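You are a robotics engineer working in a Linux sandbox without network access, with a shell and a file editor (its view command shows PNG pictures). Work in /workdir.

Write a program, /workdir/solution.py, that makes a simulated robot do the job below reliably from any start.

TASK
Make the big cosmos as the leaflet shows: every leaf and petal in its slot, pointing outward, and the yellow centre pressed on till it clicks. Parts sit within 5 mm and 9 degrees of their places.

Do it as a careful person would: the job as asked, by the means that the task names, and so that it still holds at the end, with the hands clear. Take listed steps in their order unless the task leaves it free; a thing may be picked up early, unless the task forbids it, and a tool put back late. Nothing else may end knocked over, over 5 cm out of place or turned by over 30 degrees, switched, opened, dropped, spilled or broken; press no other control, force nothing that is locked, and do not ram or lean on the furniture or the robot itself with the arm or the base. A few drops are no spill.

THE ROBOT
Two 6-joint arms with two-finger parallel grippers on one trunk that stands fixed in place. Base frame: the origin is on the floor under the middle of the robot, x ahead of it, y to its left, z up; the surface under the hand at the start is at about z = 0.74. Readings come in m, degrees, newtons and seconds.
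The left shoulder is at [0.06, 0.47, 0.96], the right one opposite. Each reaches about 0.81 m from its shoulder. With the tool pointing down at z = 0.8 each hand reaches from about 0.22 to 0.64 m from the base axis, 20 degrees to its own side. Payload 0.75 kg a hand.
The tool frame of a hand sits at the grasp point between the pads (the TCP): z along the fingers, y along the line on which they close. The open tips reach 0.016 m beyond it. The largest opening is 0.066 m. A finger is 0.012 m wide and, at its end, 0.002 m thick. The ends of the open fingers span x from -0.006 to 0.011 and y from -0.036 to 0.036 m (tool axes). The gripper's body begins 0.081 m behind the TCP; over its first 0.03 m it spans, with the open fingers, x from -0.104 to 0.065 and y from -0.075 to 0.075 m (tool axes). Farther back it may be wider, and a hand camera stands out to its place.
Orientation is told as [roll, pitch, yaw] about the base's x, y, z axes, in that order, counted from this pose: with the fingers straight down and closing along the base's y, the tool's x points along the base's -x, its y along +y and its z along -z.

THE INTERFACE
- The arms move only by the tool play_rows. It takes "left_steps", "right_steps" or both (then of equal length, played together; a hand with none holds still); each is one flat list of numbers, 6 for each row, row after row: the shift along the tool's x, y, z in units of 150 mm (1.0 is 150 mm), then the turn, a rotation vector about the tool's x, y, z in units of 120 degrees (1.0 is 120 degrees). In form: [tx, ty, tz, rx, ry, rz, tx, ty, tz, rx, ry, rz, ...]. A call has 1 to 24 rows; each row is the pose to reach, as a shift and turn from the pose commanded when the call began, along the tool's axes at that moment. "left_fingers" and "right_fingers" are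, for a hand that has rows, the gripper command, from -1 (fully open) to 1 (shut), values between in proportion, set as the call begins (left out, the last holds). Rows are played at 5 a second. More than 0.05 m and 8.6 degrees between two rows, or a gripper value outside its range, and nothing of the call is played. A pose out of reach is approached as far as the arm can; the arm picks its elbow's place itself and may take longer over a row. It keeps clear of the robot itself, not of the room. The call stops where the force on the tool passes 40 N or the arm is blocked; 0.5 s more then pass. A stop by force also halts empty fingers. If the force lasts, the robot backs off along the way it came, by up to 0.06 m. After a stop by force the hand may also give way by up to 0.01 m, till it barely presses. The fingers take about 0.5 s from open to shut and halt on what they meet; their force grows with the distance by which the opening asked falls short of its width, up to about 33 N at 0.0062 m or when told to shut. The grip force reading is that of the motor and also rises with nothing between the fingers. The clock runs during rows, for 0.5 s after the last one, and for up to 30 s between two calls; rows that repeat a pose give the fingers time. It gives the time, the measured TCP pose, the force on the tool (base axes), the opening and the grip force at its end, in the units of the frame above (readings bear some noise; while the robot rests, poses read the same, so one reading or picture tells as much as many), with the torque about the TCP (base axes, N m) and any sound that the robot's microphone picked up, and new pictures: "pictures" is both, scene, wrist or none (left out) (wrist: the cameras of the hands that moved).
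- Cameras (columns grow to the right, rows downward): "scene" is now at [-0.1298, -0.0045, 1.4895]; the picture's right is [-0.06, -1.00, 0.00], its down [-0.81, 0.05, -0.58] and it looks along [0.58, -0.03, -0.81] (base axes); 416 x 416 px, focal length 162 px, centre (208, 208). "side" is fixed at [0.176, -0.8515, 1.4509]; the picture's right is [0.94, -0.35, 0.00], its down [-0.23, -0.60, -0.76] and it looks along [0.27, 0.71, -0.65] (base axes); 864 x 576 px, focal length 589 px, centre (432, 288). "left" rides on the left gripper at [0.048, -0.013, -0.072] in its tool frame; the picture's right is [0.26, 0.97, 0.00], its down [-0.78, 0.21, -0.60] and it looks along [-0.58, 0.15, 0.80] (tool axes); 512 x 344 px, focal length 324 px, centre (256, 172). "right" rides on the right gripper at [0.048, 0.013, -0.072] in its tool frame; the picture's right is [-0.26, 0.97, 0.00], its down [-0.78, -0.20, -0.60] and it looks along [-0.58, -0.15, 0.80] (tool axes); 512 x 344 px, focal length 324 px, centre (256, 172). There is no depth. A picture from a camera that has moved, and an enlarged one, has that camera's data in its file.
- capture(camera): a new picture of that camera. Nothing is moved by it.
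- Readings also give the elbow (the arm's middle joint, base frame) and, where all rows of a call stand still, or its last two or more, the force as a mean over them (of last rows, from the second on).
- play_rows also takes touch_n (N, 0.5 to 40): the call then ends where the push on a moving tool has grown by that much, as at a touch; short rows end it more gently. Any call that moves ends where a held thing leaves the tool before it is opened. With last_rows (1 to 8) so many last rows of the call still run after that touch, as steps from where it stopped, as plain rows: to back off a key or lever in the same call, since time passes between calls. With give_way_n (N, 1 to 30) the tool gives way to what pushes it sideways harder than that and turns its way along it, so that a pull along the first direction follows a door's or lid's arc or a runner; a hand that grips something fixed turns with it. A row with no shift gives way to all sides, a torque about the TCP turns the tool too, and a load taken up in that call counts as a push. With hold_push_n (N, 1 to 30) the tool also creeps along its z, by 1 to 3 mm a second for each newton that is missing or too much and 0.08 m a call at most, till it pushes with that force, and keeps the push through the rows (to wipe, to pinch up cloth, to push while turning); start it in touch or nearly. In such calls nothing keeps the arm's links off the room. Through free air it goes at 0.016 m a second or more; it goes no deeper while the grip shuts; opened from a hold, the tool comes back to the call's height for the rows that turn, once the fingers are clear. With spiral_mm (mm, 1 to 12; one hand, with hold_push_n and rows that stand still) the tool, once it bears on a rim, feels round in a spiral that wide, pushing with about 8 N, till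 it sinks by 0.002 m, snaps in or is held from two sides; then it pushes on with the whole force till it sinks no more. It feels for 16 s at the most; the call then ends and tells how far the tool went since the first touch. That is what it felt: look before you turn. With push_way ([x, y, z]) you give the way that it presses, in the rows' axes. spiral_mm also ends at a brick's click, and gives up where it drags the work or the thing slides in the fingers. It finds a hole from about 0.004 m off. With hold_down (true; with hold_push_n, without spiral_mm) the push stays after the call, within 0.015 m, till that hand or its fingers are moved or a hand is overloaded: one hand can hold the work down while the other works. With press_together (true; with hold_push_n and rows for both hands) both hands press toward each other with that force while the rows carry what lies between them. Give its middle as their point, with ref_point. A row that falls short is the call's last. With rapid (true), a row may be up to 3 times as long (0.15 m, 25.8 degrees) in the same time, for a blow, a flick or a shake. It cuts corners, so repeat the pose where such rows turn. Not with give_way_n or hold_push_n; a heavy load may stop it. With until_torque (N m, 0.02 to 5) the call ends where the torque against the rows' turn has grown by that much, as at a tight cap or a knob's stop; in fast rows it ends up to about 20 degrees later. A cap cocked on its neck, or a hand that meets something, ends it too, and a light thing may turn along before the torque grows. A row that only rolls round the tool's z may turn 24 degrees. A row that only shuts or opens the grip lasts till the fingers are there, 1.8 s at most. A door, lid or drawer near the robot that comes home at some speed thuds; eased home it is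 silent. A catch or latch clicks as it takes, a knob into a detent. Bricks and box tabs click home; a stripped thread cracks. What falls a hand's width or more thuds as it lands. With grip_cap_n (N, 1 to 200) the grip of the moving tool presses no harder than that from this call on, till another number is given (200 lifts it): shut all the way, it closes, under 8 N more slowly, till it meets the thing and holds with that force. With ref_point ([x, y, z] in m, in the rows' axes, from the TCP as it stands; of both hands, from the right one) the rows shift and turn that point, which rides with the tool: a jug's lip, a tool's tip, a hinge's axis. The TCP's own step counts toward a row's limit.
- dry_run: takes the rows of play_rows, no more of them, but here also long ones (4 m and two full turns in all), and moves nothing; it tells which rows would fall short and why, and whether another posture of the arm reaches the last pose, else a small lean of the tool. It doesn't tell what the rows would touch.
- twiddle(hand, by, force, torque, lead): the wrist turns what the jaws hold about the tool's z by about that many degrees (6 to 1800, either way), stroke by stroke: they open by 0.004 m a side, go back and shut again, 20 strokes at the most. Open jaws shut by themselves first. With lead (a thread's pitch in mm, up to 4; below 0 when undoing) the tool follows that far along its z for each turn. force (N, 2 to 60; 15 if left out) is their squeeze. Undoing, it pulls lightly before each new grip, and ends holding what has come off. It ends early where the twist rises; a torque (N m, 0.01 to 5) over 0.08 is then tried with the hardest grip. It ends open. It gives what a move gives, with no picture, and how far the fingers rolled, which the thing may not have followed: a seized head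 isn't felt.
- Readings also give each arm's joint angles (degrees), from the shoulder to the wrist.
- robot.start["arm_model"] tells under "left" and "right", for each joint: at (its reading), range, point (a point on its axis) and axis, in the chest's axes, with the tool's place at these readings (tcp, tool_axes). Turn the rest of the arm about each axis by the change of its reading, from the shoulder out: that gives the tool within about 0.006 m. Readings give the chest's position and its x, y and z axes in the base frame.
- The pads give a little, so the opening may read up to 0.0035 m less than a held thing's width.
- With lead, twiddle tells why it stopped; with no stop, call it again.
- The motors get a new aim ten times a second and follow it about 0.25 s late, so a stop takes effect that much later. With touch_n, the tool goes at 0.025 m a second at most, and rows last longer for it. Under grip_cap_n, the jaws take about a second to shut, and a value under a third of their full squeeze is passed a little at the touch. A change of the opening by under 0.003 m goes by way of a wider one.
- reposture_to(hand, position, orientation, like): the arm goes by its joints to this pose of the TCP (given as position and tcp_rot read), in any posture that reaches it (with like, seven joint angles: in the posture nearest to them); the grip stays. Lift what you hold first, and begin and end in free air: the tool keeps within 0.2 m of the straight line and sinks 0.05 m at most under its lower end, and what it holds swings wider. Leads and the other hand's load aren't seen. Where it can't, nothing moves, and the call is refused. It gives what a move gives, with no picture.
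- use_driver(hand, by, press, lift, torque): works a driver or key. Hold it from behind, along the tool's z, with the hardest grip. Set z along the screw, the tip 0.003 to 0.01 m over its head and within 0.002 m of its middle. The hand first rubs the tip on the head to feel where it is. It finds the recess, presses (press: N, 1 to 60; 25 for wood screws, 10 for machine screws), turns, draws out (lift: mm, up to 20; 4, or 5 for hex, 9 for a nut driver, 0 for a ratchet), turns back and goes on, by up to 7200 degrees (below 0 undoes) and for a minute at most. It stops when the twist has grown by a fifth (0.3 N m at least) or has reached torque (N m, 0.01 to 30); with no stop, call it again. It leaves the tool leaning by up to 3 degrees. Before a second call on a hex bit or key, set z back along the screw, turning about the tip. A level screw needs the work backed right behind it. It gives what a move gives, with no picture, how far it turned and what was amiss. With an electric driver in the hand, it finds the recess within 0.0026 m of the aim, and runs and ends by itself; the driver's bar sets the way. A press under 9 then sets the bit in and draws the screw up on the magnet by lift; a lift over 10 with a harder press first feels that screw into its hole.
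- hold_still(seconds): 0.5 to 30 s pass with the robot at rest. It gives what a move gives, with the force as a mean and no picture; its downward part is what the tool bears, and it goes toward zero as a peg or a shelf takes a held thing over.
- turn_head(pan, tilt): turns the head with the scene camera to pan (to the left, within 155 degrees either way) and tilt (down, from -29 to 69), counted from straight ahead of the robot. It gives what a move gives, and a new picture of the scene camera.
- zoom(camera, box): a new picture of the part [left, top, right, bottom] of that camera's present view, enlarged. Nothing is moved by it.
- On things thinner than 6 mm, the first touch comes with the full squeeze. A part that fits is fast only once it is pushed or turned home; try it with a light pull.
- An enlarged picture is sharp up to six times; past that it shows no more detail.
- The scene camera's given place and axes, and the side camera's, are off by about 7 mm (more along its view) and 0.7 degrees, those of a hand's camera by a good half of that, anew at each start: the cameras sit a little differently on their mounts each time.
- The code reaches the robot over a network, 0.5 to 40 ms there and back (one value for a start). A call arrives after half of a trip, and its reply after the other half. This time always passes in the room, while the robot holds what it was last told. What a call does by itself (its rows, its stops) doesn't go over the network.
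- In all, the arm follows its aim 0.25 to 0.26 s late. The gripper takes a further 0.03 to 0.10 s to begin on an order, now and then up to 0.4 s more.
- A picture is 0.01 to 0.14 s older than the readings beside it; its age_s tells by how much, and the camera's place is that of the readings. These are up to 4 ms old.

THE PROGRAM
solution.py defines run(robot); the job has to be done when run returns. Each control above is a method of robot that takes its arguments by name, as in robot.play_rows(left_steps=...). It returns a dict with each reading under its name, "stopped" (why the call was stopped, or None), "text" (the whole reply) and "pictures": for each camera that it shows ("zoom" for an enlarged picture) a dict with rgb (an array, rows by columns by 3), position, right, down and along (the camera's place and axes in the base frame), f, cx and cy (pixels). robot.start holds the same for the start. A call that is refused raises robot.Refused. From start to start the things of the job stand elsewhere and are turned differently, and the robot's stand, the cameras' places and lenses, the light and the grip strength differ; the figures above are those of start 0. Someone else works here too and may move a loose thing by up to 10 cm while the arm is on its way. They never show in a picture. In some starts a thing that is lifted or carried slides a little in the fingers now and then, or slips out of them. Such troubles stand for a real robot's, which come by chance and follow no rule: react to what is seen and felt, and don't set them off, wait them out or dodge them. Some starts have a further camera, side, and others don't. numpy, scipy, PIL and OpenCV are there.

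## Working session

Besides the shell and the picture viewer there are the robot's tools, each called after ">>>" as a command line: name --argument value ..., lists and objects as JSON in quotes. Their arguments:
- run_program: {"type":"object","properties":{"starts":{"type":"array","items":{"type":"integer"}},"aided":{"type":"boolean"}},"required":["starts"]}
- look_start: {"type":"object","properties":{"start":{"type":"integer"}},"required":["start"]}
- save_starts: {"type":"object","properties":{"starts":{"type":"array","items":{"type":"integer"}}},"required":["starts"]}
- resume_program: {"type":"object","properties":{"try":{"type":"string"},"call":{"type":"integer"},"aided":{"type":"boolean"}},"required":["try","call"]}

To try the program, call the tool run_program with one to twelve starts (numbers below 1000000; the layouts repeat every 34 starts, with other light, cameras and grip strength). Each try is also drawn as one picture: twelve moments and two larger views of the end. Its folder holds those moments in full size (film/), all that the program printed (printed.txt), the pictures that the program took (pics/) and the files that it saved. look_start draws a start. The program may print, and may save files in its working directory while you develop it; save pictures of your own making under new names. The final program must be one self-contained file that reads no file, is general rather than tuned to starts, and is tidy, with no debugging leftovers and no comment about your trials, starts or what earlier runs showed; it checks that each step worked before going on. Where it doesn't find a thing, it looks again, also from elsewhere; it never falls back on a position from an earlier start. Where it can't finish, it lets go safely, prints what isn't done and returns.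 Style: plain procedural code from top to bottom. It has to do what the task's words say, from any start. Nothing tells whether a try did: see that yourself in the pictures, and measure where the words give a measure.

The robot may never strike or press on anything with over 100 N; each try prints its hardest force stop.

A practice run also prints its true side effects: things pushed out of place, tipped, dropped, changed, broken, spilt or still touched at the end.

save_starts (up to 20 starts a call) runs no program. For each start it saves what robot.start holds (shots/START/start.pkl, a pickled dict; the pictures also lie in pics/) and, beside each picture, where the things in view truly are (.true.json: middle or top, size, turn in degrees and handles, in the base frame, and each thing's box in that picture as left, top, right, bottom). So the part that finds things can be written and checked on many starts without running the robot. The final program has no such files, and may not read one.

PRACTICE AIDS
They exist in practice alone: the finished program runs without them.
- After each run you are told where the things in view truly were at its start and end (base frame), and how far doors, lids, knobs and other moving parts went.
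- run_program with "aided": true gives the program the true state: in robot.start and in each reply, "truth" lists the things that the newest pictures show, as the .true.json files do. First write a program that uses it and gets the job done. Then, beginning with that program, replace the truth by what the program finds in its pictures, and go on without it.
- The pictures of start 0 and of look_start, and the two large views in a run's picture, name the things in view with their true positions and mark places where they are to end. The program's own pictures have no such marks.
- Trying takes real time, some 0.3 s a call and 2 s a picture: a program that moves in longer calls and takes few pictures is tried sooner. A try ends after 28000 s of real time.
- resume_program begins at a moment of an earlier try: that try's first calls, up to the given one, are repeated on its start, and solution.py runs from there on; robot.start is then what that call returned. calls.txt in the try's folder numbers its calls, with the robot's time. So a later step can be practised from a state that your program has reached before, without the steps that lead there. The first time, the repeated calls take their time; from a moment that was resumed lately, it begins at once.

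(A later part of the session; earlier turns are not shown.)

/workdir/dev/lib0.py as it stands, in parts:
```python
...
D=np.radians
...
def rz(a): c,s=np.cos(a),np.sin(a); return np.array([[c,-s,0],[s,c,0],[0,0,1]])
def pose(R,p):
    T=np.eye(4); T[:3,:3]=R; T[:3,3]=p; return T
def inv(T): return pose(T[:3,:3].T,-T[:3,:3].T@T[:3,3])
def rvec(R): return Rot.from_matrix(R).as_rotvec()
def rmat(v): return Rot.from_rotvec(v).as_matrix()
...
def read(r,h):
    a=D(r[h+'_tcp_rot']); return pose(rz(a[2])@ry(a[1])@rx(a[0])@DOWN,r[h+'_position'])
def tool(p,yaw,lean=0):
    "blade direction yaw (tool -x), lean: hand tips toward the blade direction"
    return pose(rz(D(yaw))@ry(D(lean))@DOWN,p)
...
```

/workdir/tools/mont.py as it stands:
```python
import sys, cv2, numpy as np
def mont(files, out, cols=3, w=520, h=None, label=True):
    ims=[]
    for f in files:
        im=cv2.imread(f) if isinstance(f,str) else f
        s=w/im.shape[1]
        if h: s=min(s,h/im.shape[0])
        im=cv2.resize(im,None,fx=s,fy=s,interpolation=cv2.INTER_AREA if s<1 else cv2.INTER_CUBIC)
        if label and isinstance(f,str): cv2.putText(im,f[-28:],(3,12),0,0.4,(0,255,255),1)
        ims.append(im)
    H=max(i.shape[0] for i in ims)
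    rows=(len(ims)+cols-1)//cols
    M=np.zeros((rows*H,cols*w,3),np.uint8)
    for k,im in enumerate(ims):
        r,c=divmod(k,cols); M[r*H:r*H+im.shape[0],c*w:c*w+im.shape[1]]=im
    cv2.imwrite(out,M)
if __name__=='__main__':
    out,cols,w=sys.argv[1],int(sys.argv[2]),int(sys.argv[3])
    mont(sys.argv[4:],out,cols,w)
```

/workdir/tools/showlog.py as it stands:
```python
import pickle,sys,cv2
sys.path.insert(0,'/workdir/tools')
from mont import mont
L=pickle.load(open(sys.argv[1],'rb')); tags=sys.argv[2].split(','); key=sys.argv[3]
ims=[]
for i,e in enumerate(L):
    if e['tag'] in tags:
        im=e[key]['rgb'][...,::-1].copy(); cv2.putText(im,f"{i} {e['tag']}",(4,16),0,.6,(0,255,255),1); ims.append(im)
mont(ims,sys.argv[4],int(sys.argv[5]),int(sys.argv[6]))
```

View /workdir/tmp/a.png

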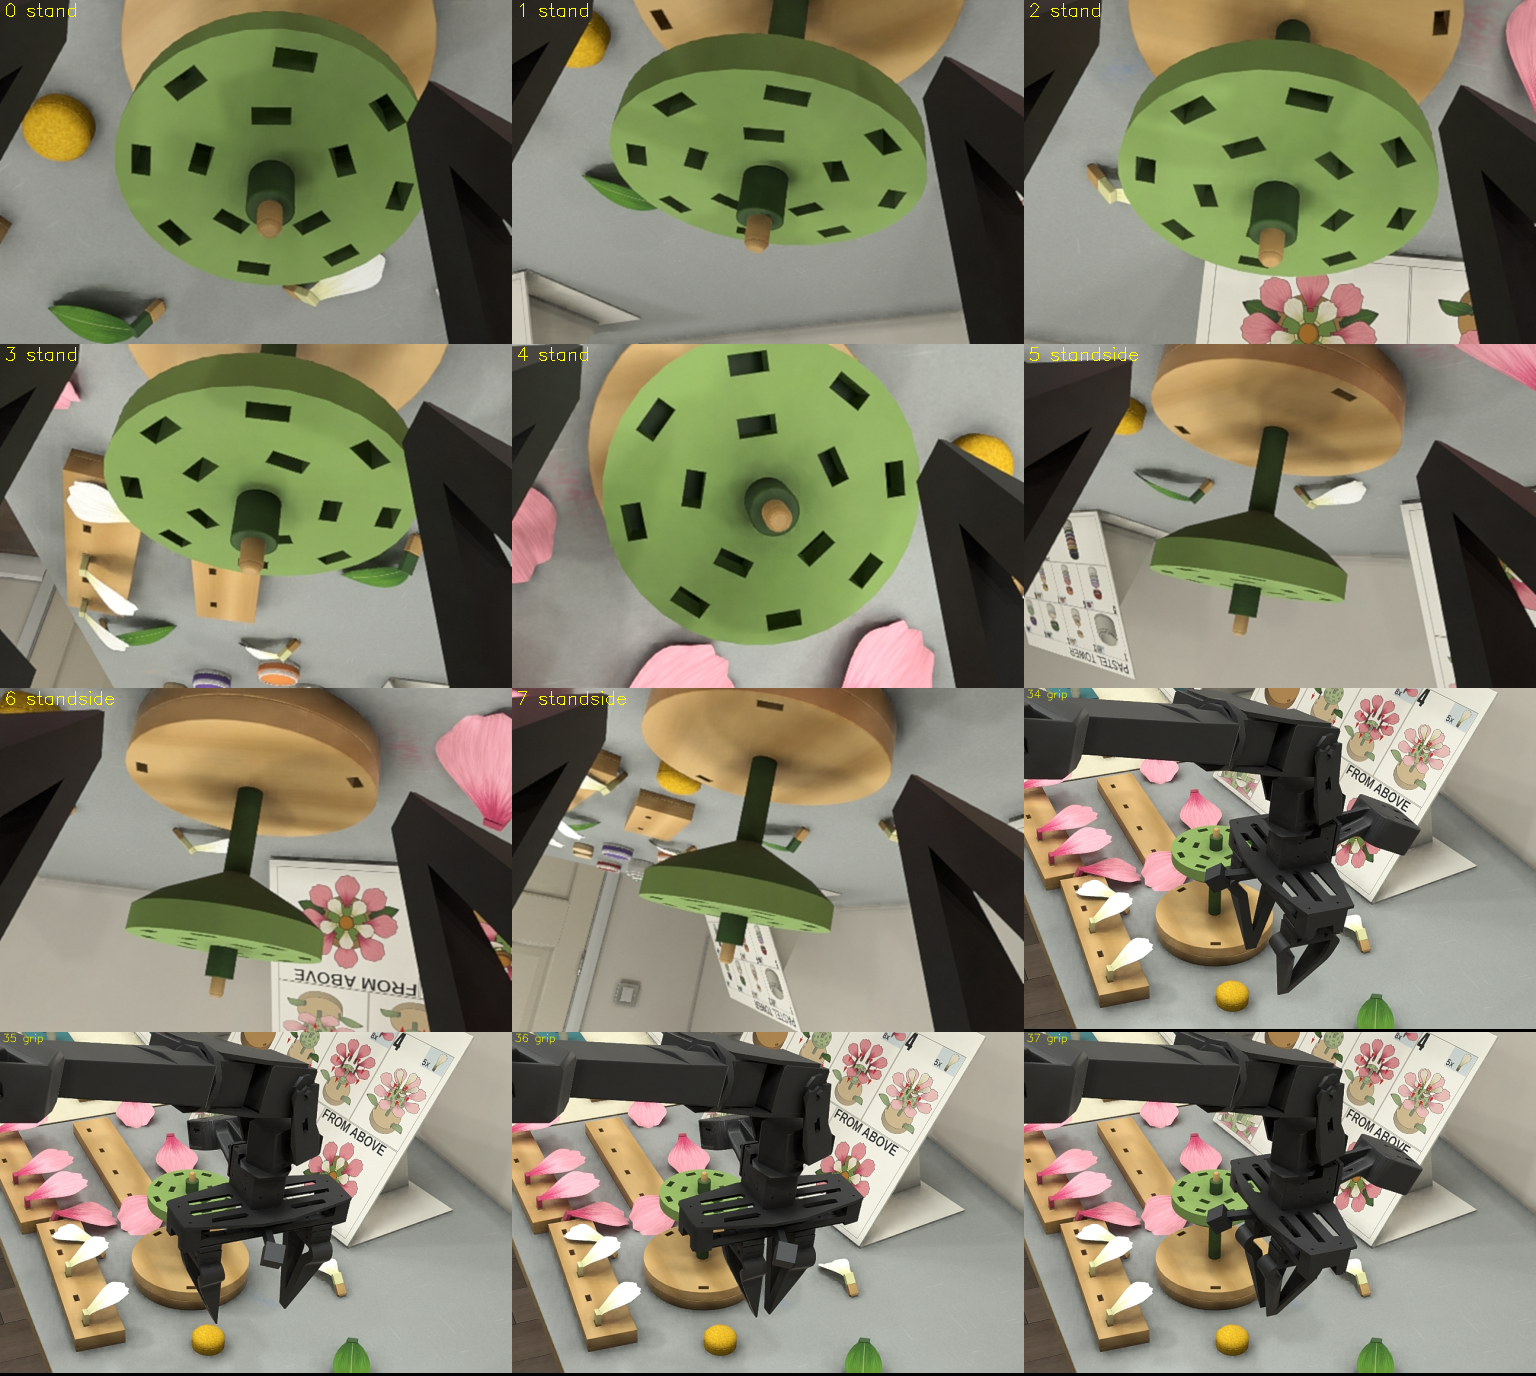

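View /workdir/tmp/b.png

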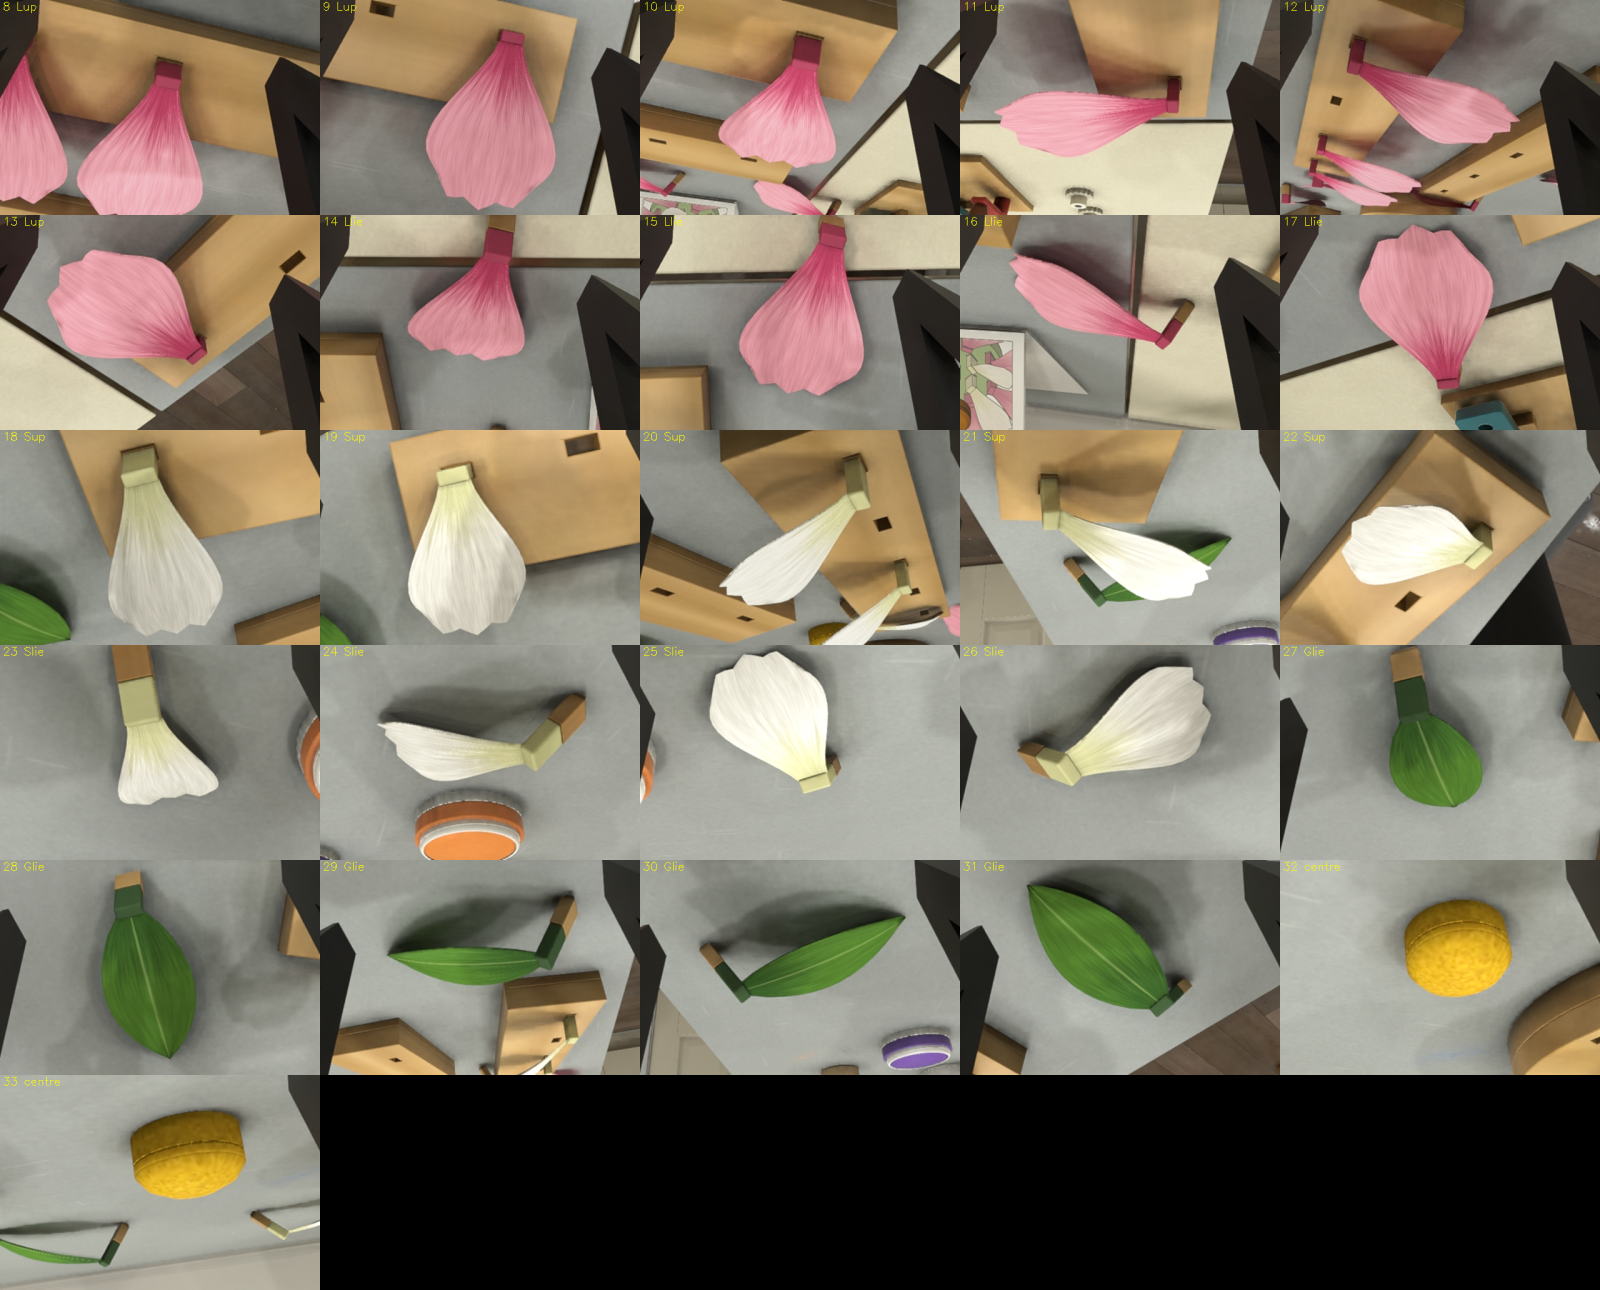

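```bash
cd /workdir; cp runs/005_start9/log.pkl dev/log9.pkl; cat > dev/cal1.py <<'E'
exec(open('/workdir/dev/lib0.py').read())
from scipy.optimize import least_squares
L=pickle.load(open('/workdir/dev/log9.pkl','rb'))
def camT(p):
    R=np.c_[p['right'],p['down'],p['along']]; U,_,V=np.linalg.svd(R); return pose(U@V,p['position'])
def proj(p,T,P):
    Q=(P-T[:3,3])@T[:3,:3]; return Q[...,:2]/Q[...,2:]*p['f']+[p['cx'],p['cy']]
if __name__=='__main__':
  for i in range(5):
    p=L[i]['zoom']; im=p['rgb'].astype(float)
    g=((im[...,1]>im[...,0]*1.08)&(im[...,1]>im[...,2]*1.3)&(im[...,1]>85)).astype('u1')
    cs,hi=cv2.findContours(g,cv2.RETR_CCOMP,cv2.CHAIN_APPROX_NONE)
    T=camT(p); out=[]
    for c,h in zip(cs,hi[0]):
        a=cv2.contourArea(c)
        if h[3]>=0 and 100<a<1500:
            m=cv2.moments(c); uv=np.array([m['m10'],m['m01']])/a
            d=T[:3,:3]@np.r_[(uv-[p['cx'],p['cy']])/p['f'],1]; P=T[:3,3]+d*(.857-T[2,3])/d[2]
            out.append(P[:2])
    out=np.array(out); print(i,p['f'],len(out))
    if i==4 or i==0:
        r=np.linalg.norm(out-out.mean(0),axis=1); o=out[r>.033]; 
        s=least_squares(lambda x:np.linalg.norm(o-x[:2],axis=1)-x[2],np.r_[out.mean(0),.04]).x; print(s)
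        d=out-s[:2]; print(np.c_[np.linalg.norm(d,axis=1)*1000,np.degrees(np.arctan2(d[:,1],d[:,0]))+90])
  # camera in tool frame
  for i in (0,1,2,20,21,22):
    e=L[i]; X=inv(read(e['r'],e['h']))@camT(e['pic']); print(e['h'],X[:3].ravel())
E
python3 dev/cal1.py
```

```text
0 549.5 12
[0.4686 0.0037 0.0462]
[[ 46.0891  45.6056]
 [ 46.9319  90.0443]
 [ 45.5581  -0.2209]
 [ 25.6469  89.2068]
 [ 25.6872  17.3007]
 [ 46.0254 134.4282]
 [ 24.4626 162.6993]
 [ 46.5305 -45.1495]
 [ 26.5368 -53.5321]
 [ 25.5239 238.1041]
 [ 46.9238 -88.0351]
 [ 45.6266 228.0148]]
1 534.3 13
2 548.4 12
3 523.5 12
4 544.7 13
[0.4692 0.     0.0458]
[[ 45.6561 -88.028 ]
 [ 45.9731 227.305 ]
 [ 45.5933 -42.9007]
 [ 25.6003 236.6291]
 [ 25.5985 -51.8847]
 [ 45.9293 182.6094]
 [ 25.1451 164.7547]
 [ 45.9009   1.8628]
 [ 25.6729  19.2352]
 [ 25.1098  91.1386]
 [ 45.5677 137.1299]
 [ 45.9858  46.3365]
 [ 45.6693  91.339 ]]
left [ 0.2581 -0.7748 -0.5771  0.0487  0.9661  0.207   0.1542 -0.0122  0.     -0.5973  0.802  -0.0721]
left [ 0.2569 -0.7757 -0.5765  0.0485  0.9664  0.2066  0.1526 -0.0123  0.0007 -0.5964  0.8027 -0.0723]
left [ 0.2577 -0.7756 -0.5762  0.048   0.9662  0.2065  0.154  -0.0124 -0.0005 -0.5964  0.8027 -0.0718]
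right [-0.2542 -0.7764 -0.5767  0.048   0.9672 -0.205  -0.1503  0.0127 -0.0016 -0.5959  0.803  -0.0715]
right [-0.2551 -0.7755 -0.5775  0.0493  0.9669 -0.2053 -0.1514  0.013  -0.0011 -0.597   0.8022 -0.072 ]
right [-0.2542 -0.7756 -0.5778  0.0481  0.9672 -0.2045 -0.1509  0.0123 -0.0011 -0.5972  0.8021 -0.0717]
```

```bash
cd /workdir; cat > dev/cal2.py <<'E'
exec(open('/workdir/dev/cal1.py').read().split("if __name__")[0])
from scipy.ndimage import map_coordinates, gaussian_filter
import sys; sys.path.insert(0,'/workdir/tools')
from mont import mont
G=dict(r1=.046,r2=.0255,w=.0125,t=.0065,rd=.057,hd=.012,rb=.008,hb=.02,rp=.004,hp=.034,zb=-.094,rB=.075,rl=.064,a1=D(0),a2=D(150),rs=.007)
keys=[k for k in G if k!='r1']
def slot(r,a,z,g,n=6):
    P=[];Tn=[]
    for s in (-1,1):
        for u in np.linspace(-.35,.35,n):
            P.append([r+s*g['t']/2,u*g['w'],z]);Tn.append([0,s,0])
        for u in np.linspace(-.25,.25,3):
            P.append([r+u*g['t'],s*g['w']/2,z]);Tn.append([-s,0,0])
    return np.array(P)@rz(a).T,np.array(Tn)@rz(a).T
def circ(r,z,a): return np.c_[r*np.cos(a),r*np.sin(a),np.full(len(a),z)],np.c_[-np.sin(a),np.cos(a),0*a]
def sil(r,z0,z1,C):
    a=np.arctan2(C[1],C[0]); b=np.arccos(r/np.hypot(*C[:2])); P=[];Tn=[]
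    for s in (-1,1):
        for z in np.linspace(z0,z1,8): P.append([r*np.cos(a+s*b),r*np.sin(a+s*b),z]);Tn.append([0,0,s])
    return np.array(P),np.array(Tn)
def model(g,C,full,C0):
    E=[slot(g['r1'],D(45*k),0,g) for k in range(8)]+[slot(g['r2'],D(18+72*k),0,g) for k in range(5)]
    E.append(circ(g['rd'],0,np.linspace(0,6.28,60)))
    if full:
        a=np.arctan2(C0[1],C0[0])
        E.append(circ(g['rd'],-g['hd'],a+np.linspace(-.9,.9,20)))
        E.append(sil(g['rb'],.003,g['hb']-.003,C)); E.append(circ(g['rb'],0,a+np.linspace(-1,1,10)))
        E.append(circ(g['rb'],g['hb'],a+np.r_[np.linspace(1.7,2.2,5),-np.linspace(1.7,2.2,5)]))
        E.append(sil(g['rp'],g['hb']+.002,g['hp']-.005,C))
        E.append(circ(g['rB'],g['zb'],a+np.linspace(1.4,4.9,40)))
        E.append(sil(g['rs'],g['zb']+.003,g['zb']+.03,C))
        E+=[slot(g['rl'],g['a1'],g['zb'],g),slot(g['rl'],g['a2'],g['zb'],g)]
    return np.vstack([e[0] for e in E]),np.vstack([e[1] for e in E])
def search(p,T,P,Tn,rng):
    uv=proj(p,T,P); t=proj(p,T,P+1e-4*Tn)-uv; t/=np.linalg.norm(t,axis=1)[:,None]; n=np.c_[t[:,1],-t[:,0]]
    s=np.arange(-rng-1,rng+1.01,.25); X=uv[:,None]+n[:,None]*s[:,None]
    im=p['_s']; v=np.stack([map_coordinates(im[...,c],[X[...,1]-.5,X[...,0]-.5],order=3,mode='nearest') for c in range(3)],-1)
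    gr=np.linalg.norm(v[:,8:]-v[:,:-8],axis=-1); k=gr.argmax(1); H,W=im.shape[:2]
    ok=(k>0)&(k<gr.shape[1]-1)&(gr.max(1)>12)&(uv[:,0]>3)&(uv[:,0]<W-3)&(uv[:,1]>3)&(uv[:,1]<H-3)
    return uv+n*s[4:-4][k][:,None],n,ok
def upd(T,x): return pose(rmat(x[:3]),x[3:])@T
def draw(p,T,P):
    im=cv2.resize(p['rgb'][...,::-1],None,fx=1.5,fy=1.5,interpolation=cv2.INTER_CUBIC)
    for u in proj(p,T,P)*1.5: cv2.circle(im,(int(u[0]),int(u[1])),1,(0,0,255),-1)
    return im
def holes(p):
    im=p['rgb'].astype(float)
    g=((im[...,1]>im[...,0]*1.08)&(im[...,1]>im[...,2]*1.3)&(im[...,1]>85)).astype('u1')
    cs,hi=cv2.findContours(g,cv2.RETR_CCOMP,cv2.CHAIN_APPROX_NONE); out=[]
    for c,h in zip(cs,hi[0]):
        a=cv2.contourArea(c)
        if h[3]>=0 and 60<a<1500: m=cv2.moments(c); out.append(np.array([m['m10'],m['m01']])/a+.5)
    return np.array(out)
W=pose(rz(D(-90)),[.463,0,.858])
if __name__=='__main__':
  Ts=[];ps=[]
  SC=np.array([[r*np.cos(a),r*np.sin(a),0] for r,a in [(.046,D(45*k)) for k in range(8)]+[(.0255,D(18+72*k)) for k in range(5)]])
  for i in range(5):
    p=L[i]['zoom']; p['_s']=gaussian_filter(p['rgb'].astype(float),(.6,.6,0)); T=inv(W)@camT(p); h=holes(p)
    sh=h.mean(0)-proj(p,T,SC).mean(0)
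    for it in range(4):
        u=proj(p,T,SC)+(sh if it==0 else 0); k=np.linalg.norm(h[:,None]-u,axis=2).argmin(1)
        T=upd(T,least_squares(lambda x:(proj(p,upd(T,x),SC[k])-h).ravel(),np.zeros(6),loss='cauchy',f_scale=3).x)
    Ts.append(T);ps.append(p)
  def fit(ps,Ts,full,rngs,free):
    for rng in rngs:
        M=[search(p,T,*model(G,T[:3,3],full,T[:3,3]),rng) for p,T in zip(ps,Ts)]
        def res(x):
            g=dict(G); g.update({k:G[k]+d for k,d in zip(free,x)}); o=[]
            for j,(p,T,(e,n,ok)) in enumerate(zip(ps,Ts,M)):
                U=upd(T,x[len(free)+6*j:][:6]); o.append((((proj(p,U,model(g,U[:3,3],full,T[:3,3])[0])-e)*n).sum(1))[ok])
            return np.concatenate(o+[x*5])
        s=least_squares(res,np.zeros(len(free)+6*len(ps)),loss='cauchy',f_scale=rng/6,x_scale=.001,max_nfev=15)
        for k,d in zip(free,s.x): G[k]+=d
        Ts[:]=[upd(T,s.x[len(free)+6*j:][:6]) for j,T in enumerate(Ts)]
        print(rng,np.median(abs(s.fun)),{k:round(v*1000,2) for k,v in G.items()})
  fit(ps,Ts,False,[6,3,2],['r2','w','t','rd'])
  for i,T in enumerate(Ts):
    E=W@T@inv(camT(ps[i])); e=L[i]; tcp=np.array(e['r']['left_position'])
    print('true-read: rot',np.degrees(rvec(E[:3,:3])).round(1),'tcp',((E[:3,:3]@tcp+E[:3,3]-tcp)*1000).round(1))
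  pickle.dump((G,Ts),open('/workdir/dev/cal2.pkl','wb'))
  ims=[]
  for i in (0,1,2,3):
    p=L[i]['pic']; ims.append(draw(p,Ts[i],model(G,Ts[i][:3,3],True,Ts[i][:3,3])[0]))
  mont(ims,'/workdir/tmp/a.png',2,768)
E
python3 dev/cal2.py
```

```text
6 0.11423719873883859 {'r1': 46.0, 'r2': np.float64(25.55), 'w': np.float64(12.75), 't': np.float64(6.53), 'rd': np.float64(55.31), 'hd': 12.0, 'rb': 8.0, 'hb': 20.0, 'rp': 4.0, 'hp': 34.0, 'zb': -94.0, 'rB': 75.0, 'rl': 64.0, 'a1': np.float64(0.0), 'a2': np.float64(2617.99), 'rs': 7.0}
3 0.03394546211237689 {'r1': 46.0, 'r2': np.float64(25.55), 'w': np.float64(12.75), 't': np.float64(6.52), 'rd': np.float64(55.3), 'hd': 12.0, 'rb': 8.0, 'hb': 20.0, 'rp': 4.0, 'hp': 34.0, 'zb': -94.0, 'rB': 75.0, 'rl': 64.0, 'a1': np.float64(0.0), 'a2': np.float64(2617.99), 'rs': 7.0}
2 0.016433521887702605 {'r1': 46.0, 'r2': np.float64(25.55), 'w': np.float64(12.75), 't': np.float64(6.52), 'rd': np.float64(55.29), 'hd': 12.0, 'rb': 8.0, 'hb': 20.0, 'rp': 4.0, 'hp': 34.0, 'zb': -94.0, 'rB': 75.0, 'rl': 64.0, 'a1': np.float64(0.0), 'a2': np.float64(2617.99), 'rs': 7.0}
true-read: rot [-2.2  1.9 -1.9] tcp [-1.6  2.3  1.5]
true-read: rot [-1.4  1.2 -0.6] tcp [-1.2  5.   1.2]
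true-read: rot [-1.1  2.4 -1.6] tcp [-4.4  2.8 -0.5]
true-read: rot [-2.9  0.7 -1.1] tcp [1.8 3.1 3.1]
true-read: rot [-1.5  1.8 -1.9] tcp [-2.3  2.2 -0.1]
```

View /workdir/tmp/a.png

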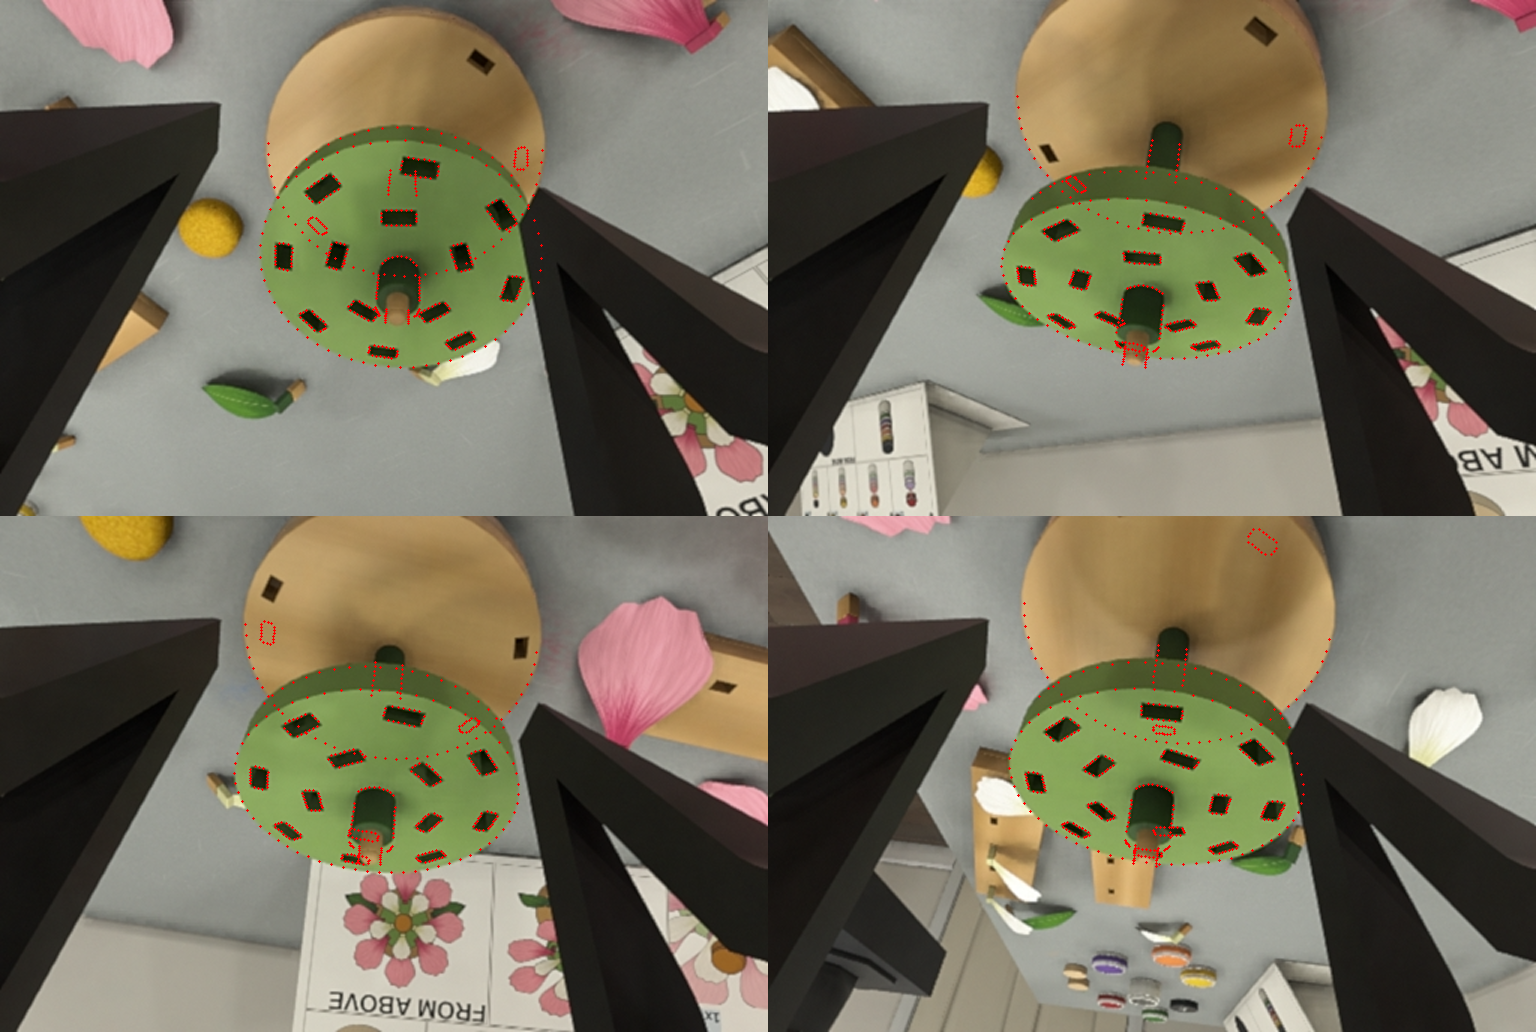

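```bash
cd /workdir; cat > dev/cal3.py <<'E'
src=open('/workdir/dev/cal2.py').read()
exec(src.split("if __name__=='__main__'")[0])
G0,Ts=pickle.load(open('/workdir/dev/cal2.pkl','rb'))
G.update({k:G0[k]*45/46 for k in ('r1','r2','w','t','rd')})
for T in Ts: T[:3,3]*=45/46
def ray(p,T,uv): return T[:3,3],T[:3,:3]@np.r_[(np.array(uv)-[p['cx'],p['cy']])/p['f'],1]
def tri(rs):
    A=np.zeros((3,3));b=np.zeros(3)
    for o,d in rs:
        d=d/np.linalg.norm(d);M=np.eye(3)-np.outer(d,d);A+=M;b+=M@o
    return np.linalg.solve(A,b)
P=lambda i:L[i]['pic']
for pts in ([(0,(481,62)),(1,(1261-768,31)),(2,(521,648-516))],[(1,(1048-768,153)),(2,(272,589-516))]):
    X=tri([ray(P(i),Ts[i],np.array(uv)/1.5) for i,uv in pts]); print(X,np.hypot(*X[:2]),np.degrees(np.arctan2(X[1],X[0])))
G.update(rl=.062,zb=-.094,a1=D(-20),a2=D(115),hb=.018,hp=.032,rb=.0075)
import textwrap
exec(textwrap.dedent(src[src.index("  def fit"):src.index("  fit(ps,Ts,False")]))
ps=[L[i]['zoom'] for i in range(5)]+[L[i]['pic'] for i in range(5)]; Ts=Ts+Ts
for p in ps: p['_s']=gaussian_filter(p['rgb'].astype(float),(.6,.6,0))
import sys
if len(sys.argv)>1:
  G.update(eval(sys.argv[1]))
  fit(ps,Ts,True,[4,3,2,2],keys)
  print(np.degrees([G['a1'],G['a2']]))
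  ims=[]
  for i in (1,2,6,7):
    ims.append(draw(ps[i],Ts[i],model(G,Ts[i][:3,3],True,Ts[i][:3,3])[0]))
  mont(ims,'/workdir/tmp/a.png',2,768)
  for i,uv in ((1,(1270-512-512+512,0)),): pass
E
python3 dev/cal3.py
```

```text
[-0.0621 -0.0226 -0.0952] 0.06608205181058105 -159.99147180868493
[ 0.0619 -0.0231 -0.0946] 0.06610679275932506 -20.446165083218094
```

```bash
cd /workdir; python3 dev/cal3.py "dict(rl=.066,zb=-.095,a1=D(-20),a2=D(-160))" | tail -2
```

```text
2 0.2279388113923551 {'r1': 45.0, 'r2': np.float64(24.99), 'w': np.float64(12.42), 't': np.float64(6.32), 'rd': np.float64(54.09), 'hd': np.float64(13.99), 'rb': np.float64(7.87), 'hb': np.float64(16.51), 'rp': np.float64(4.06), 'hp': np.float64(119.69), 'zb': np.float64(-94.96), 'rB': np.float64(75.21), 'rl': np.float64(66.0), 'a1': np.float64(-350.29), 'a2': np.float64(-2792.56), 'rs': np.float64(7.87)}
[ -20.0702 -160.0021]
```

View /workdir/tmp/a.png

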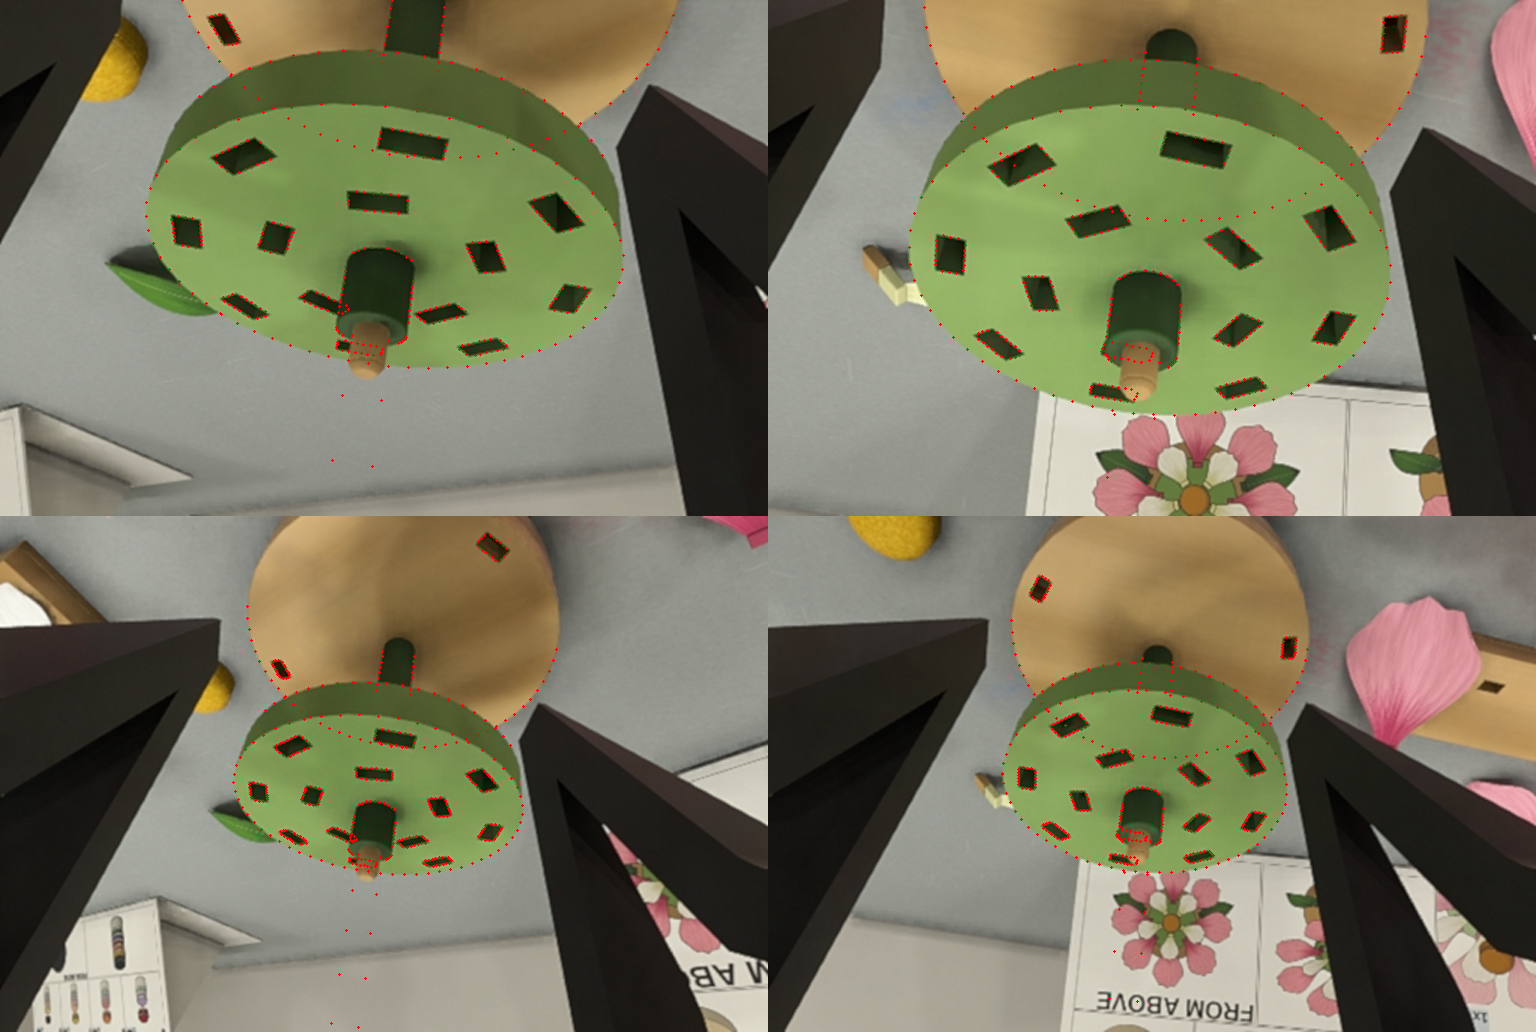

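```bash
cd /workdir
python3 - <<'E'
import pickle,sys,cv2
sys.path.insert(0,'/workdir/tools')
from mont import mont
L=pickle.load(open('dev/log9.pkl','rb'))
ims=[]
for i,(u,v) in {10:(268,80),11:(340,150),16:(345,175),20:(345,85),21:(145,115),23:(215,70),24:(375,135),26:(120,190),27:(208,70),29:(365,120),30:(135,180),19:(215,80)}.items():
    im=L[i]['zoom']['rgb'][...,::-1]; x=max(0,u-70);y=max(0,v-70)
    ims.append(im[y:y+140,x:x+140].copy())
mont(ims,'tmp/a.png',4,400)
E
```

```text
(no output)
```

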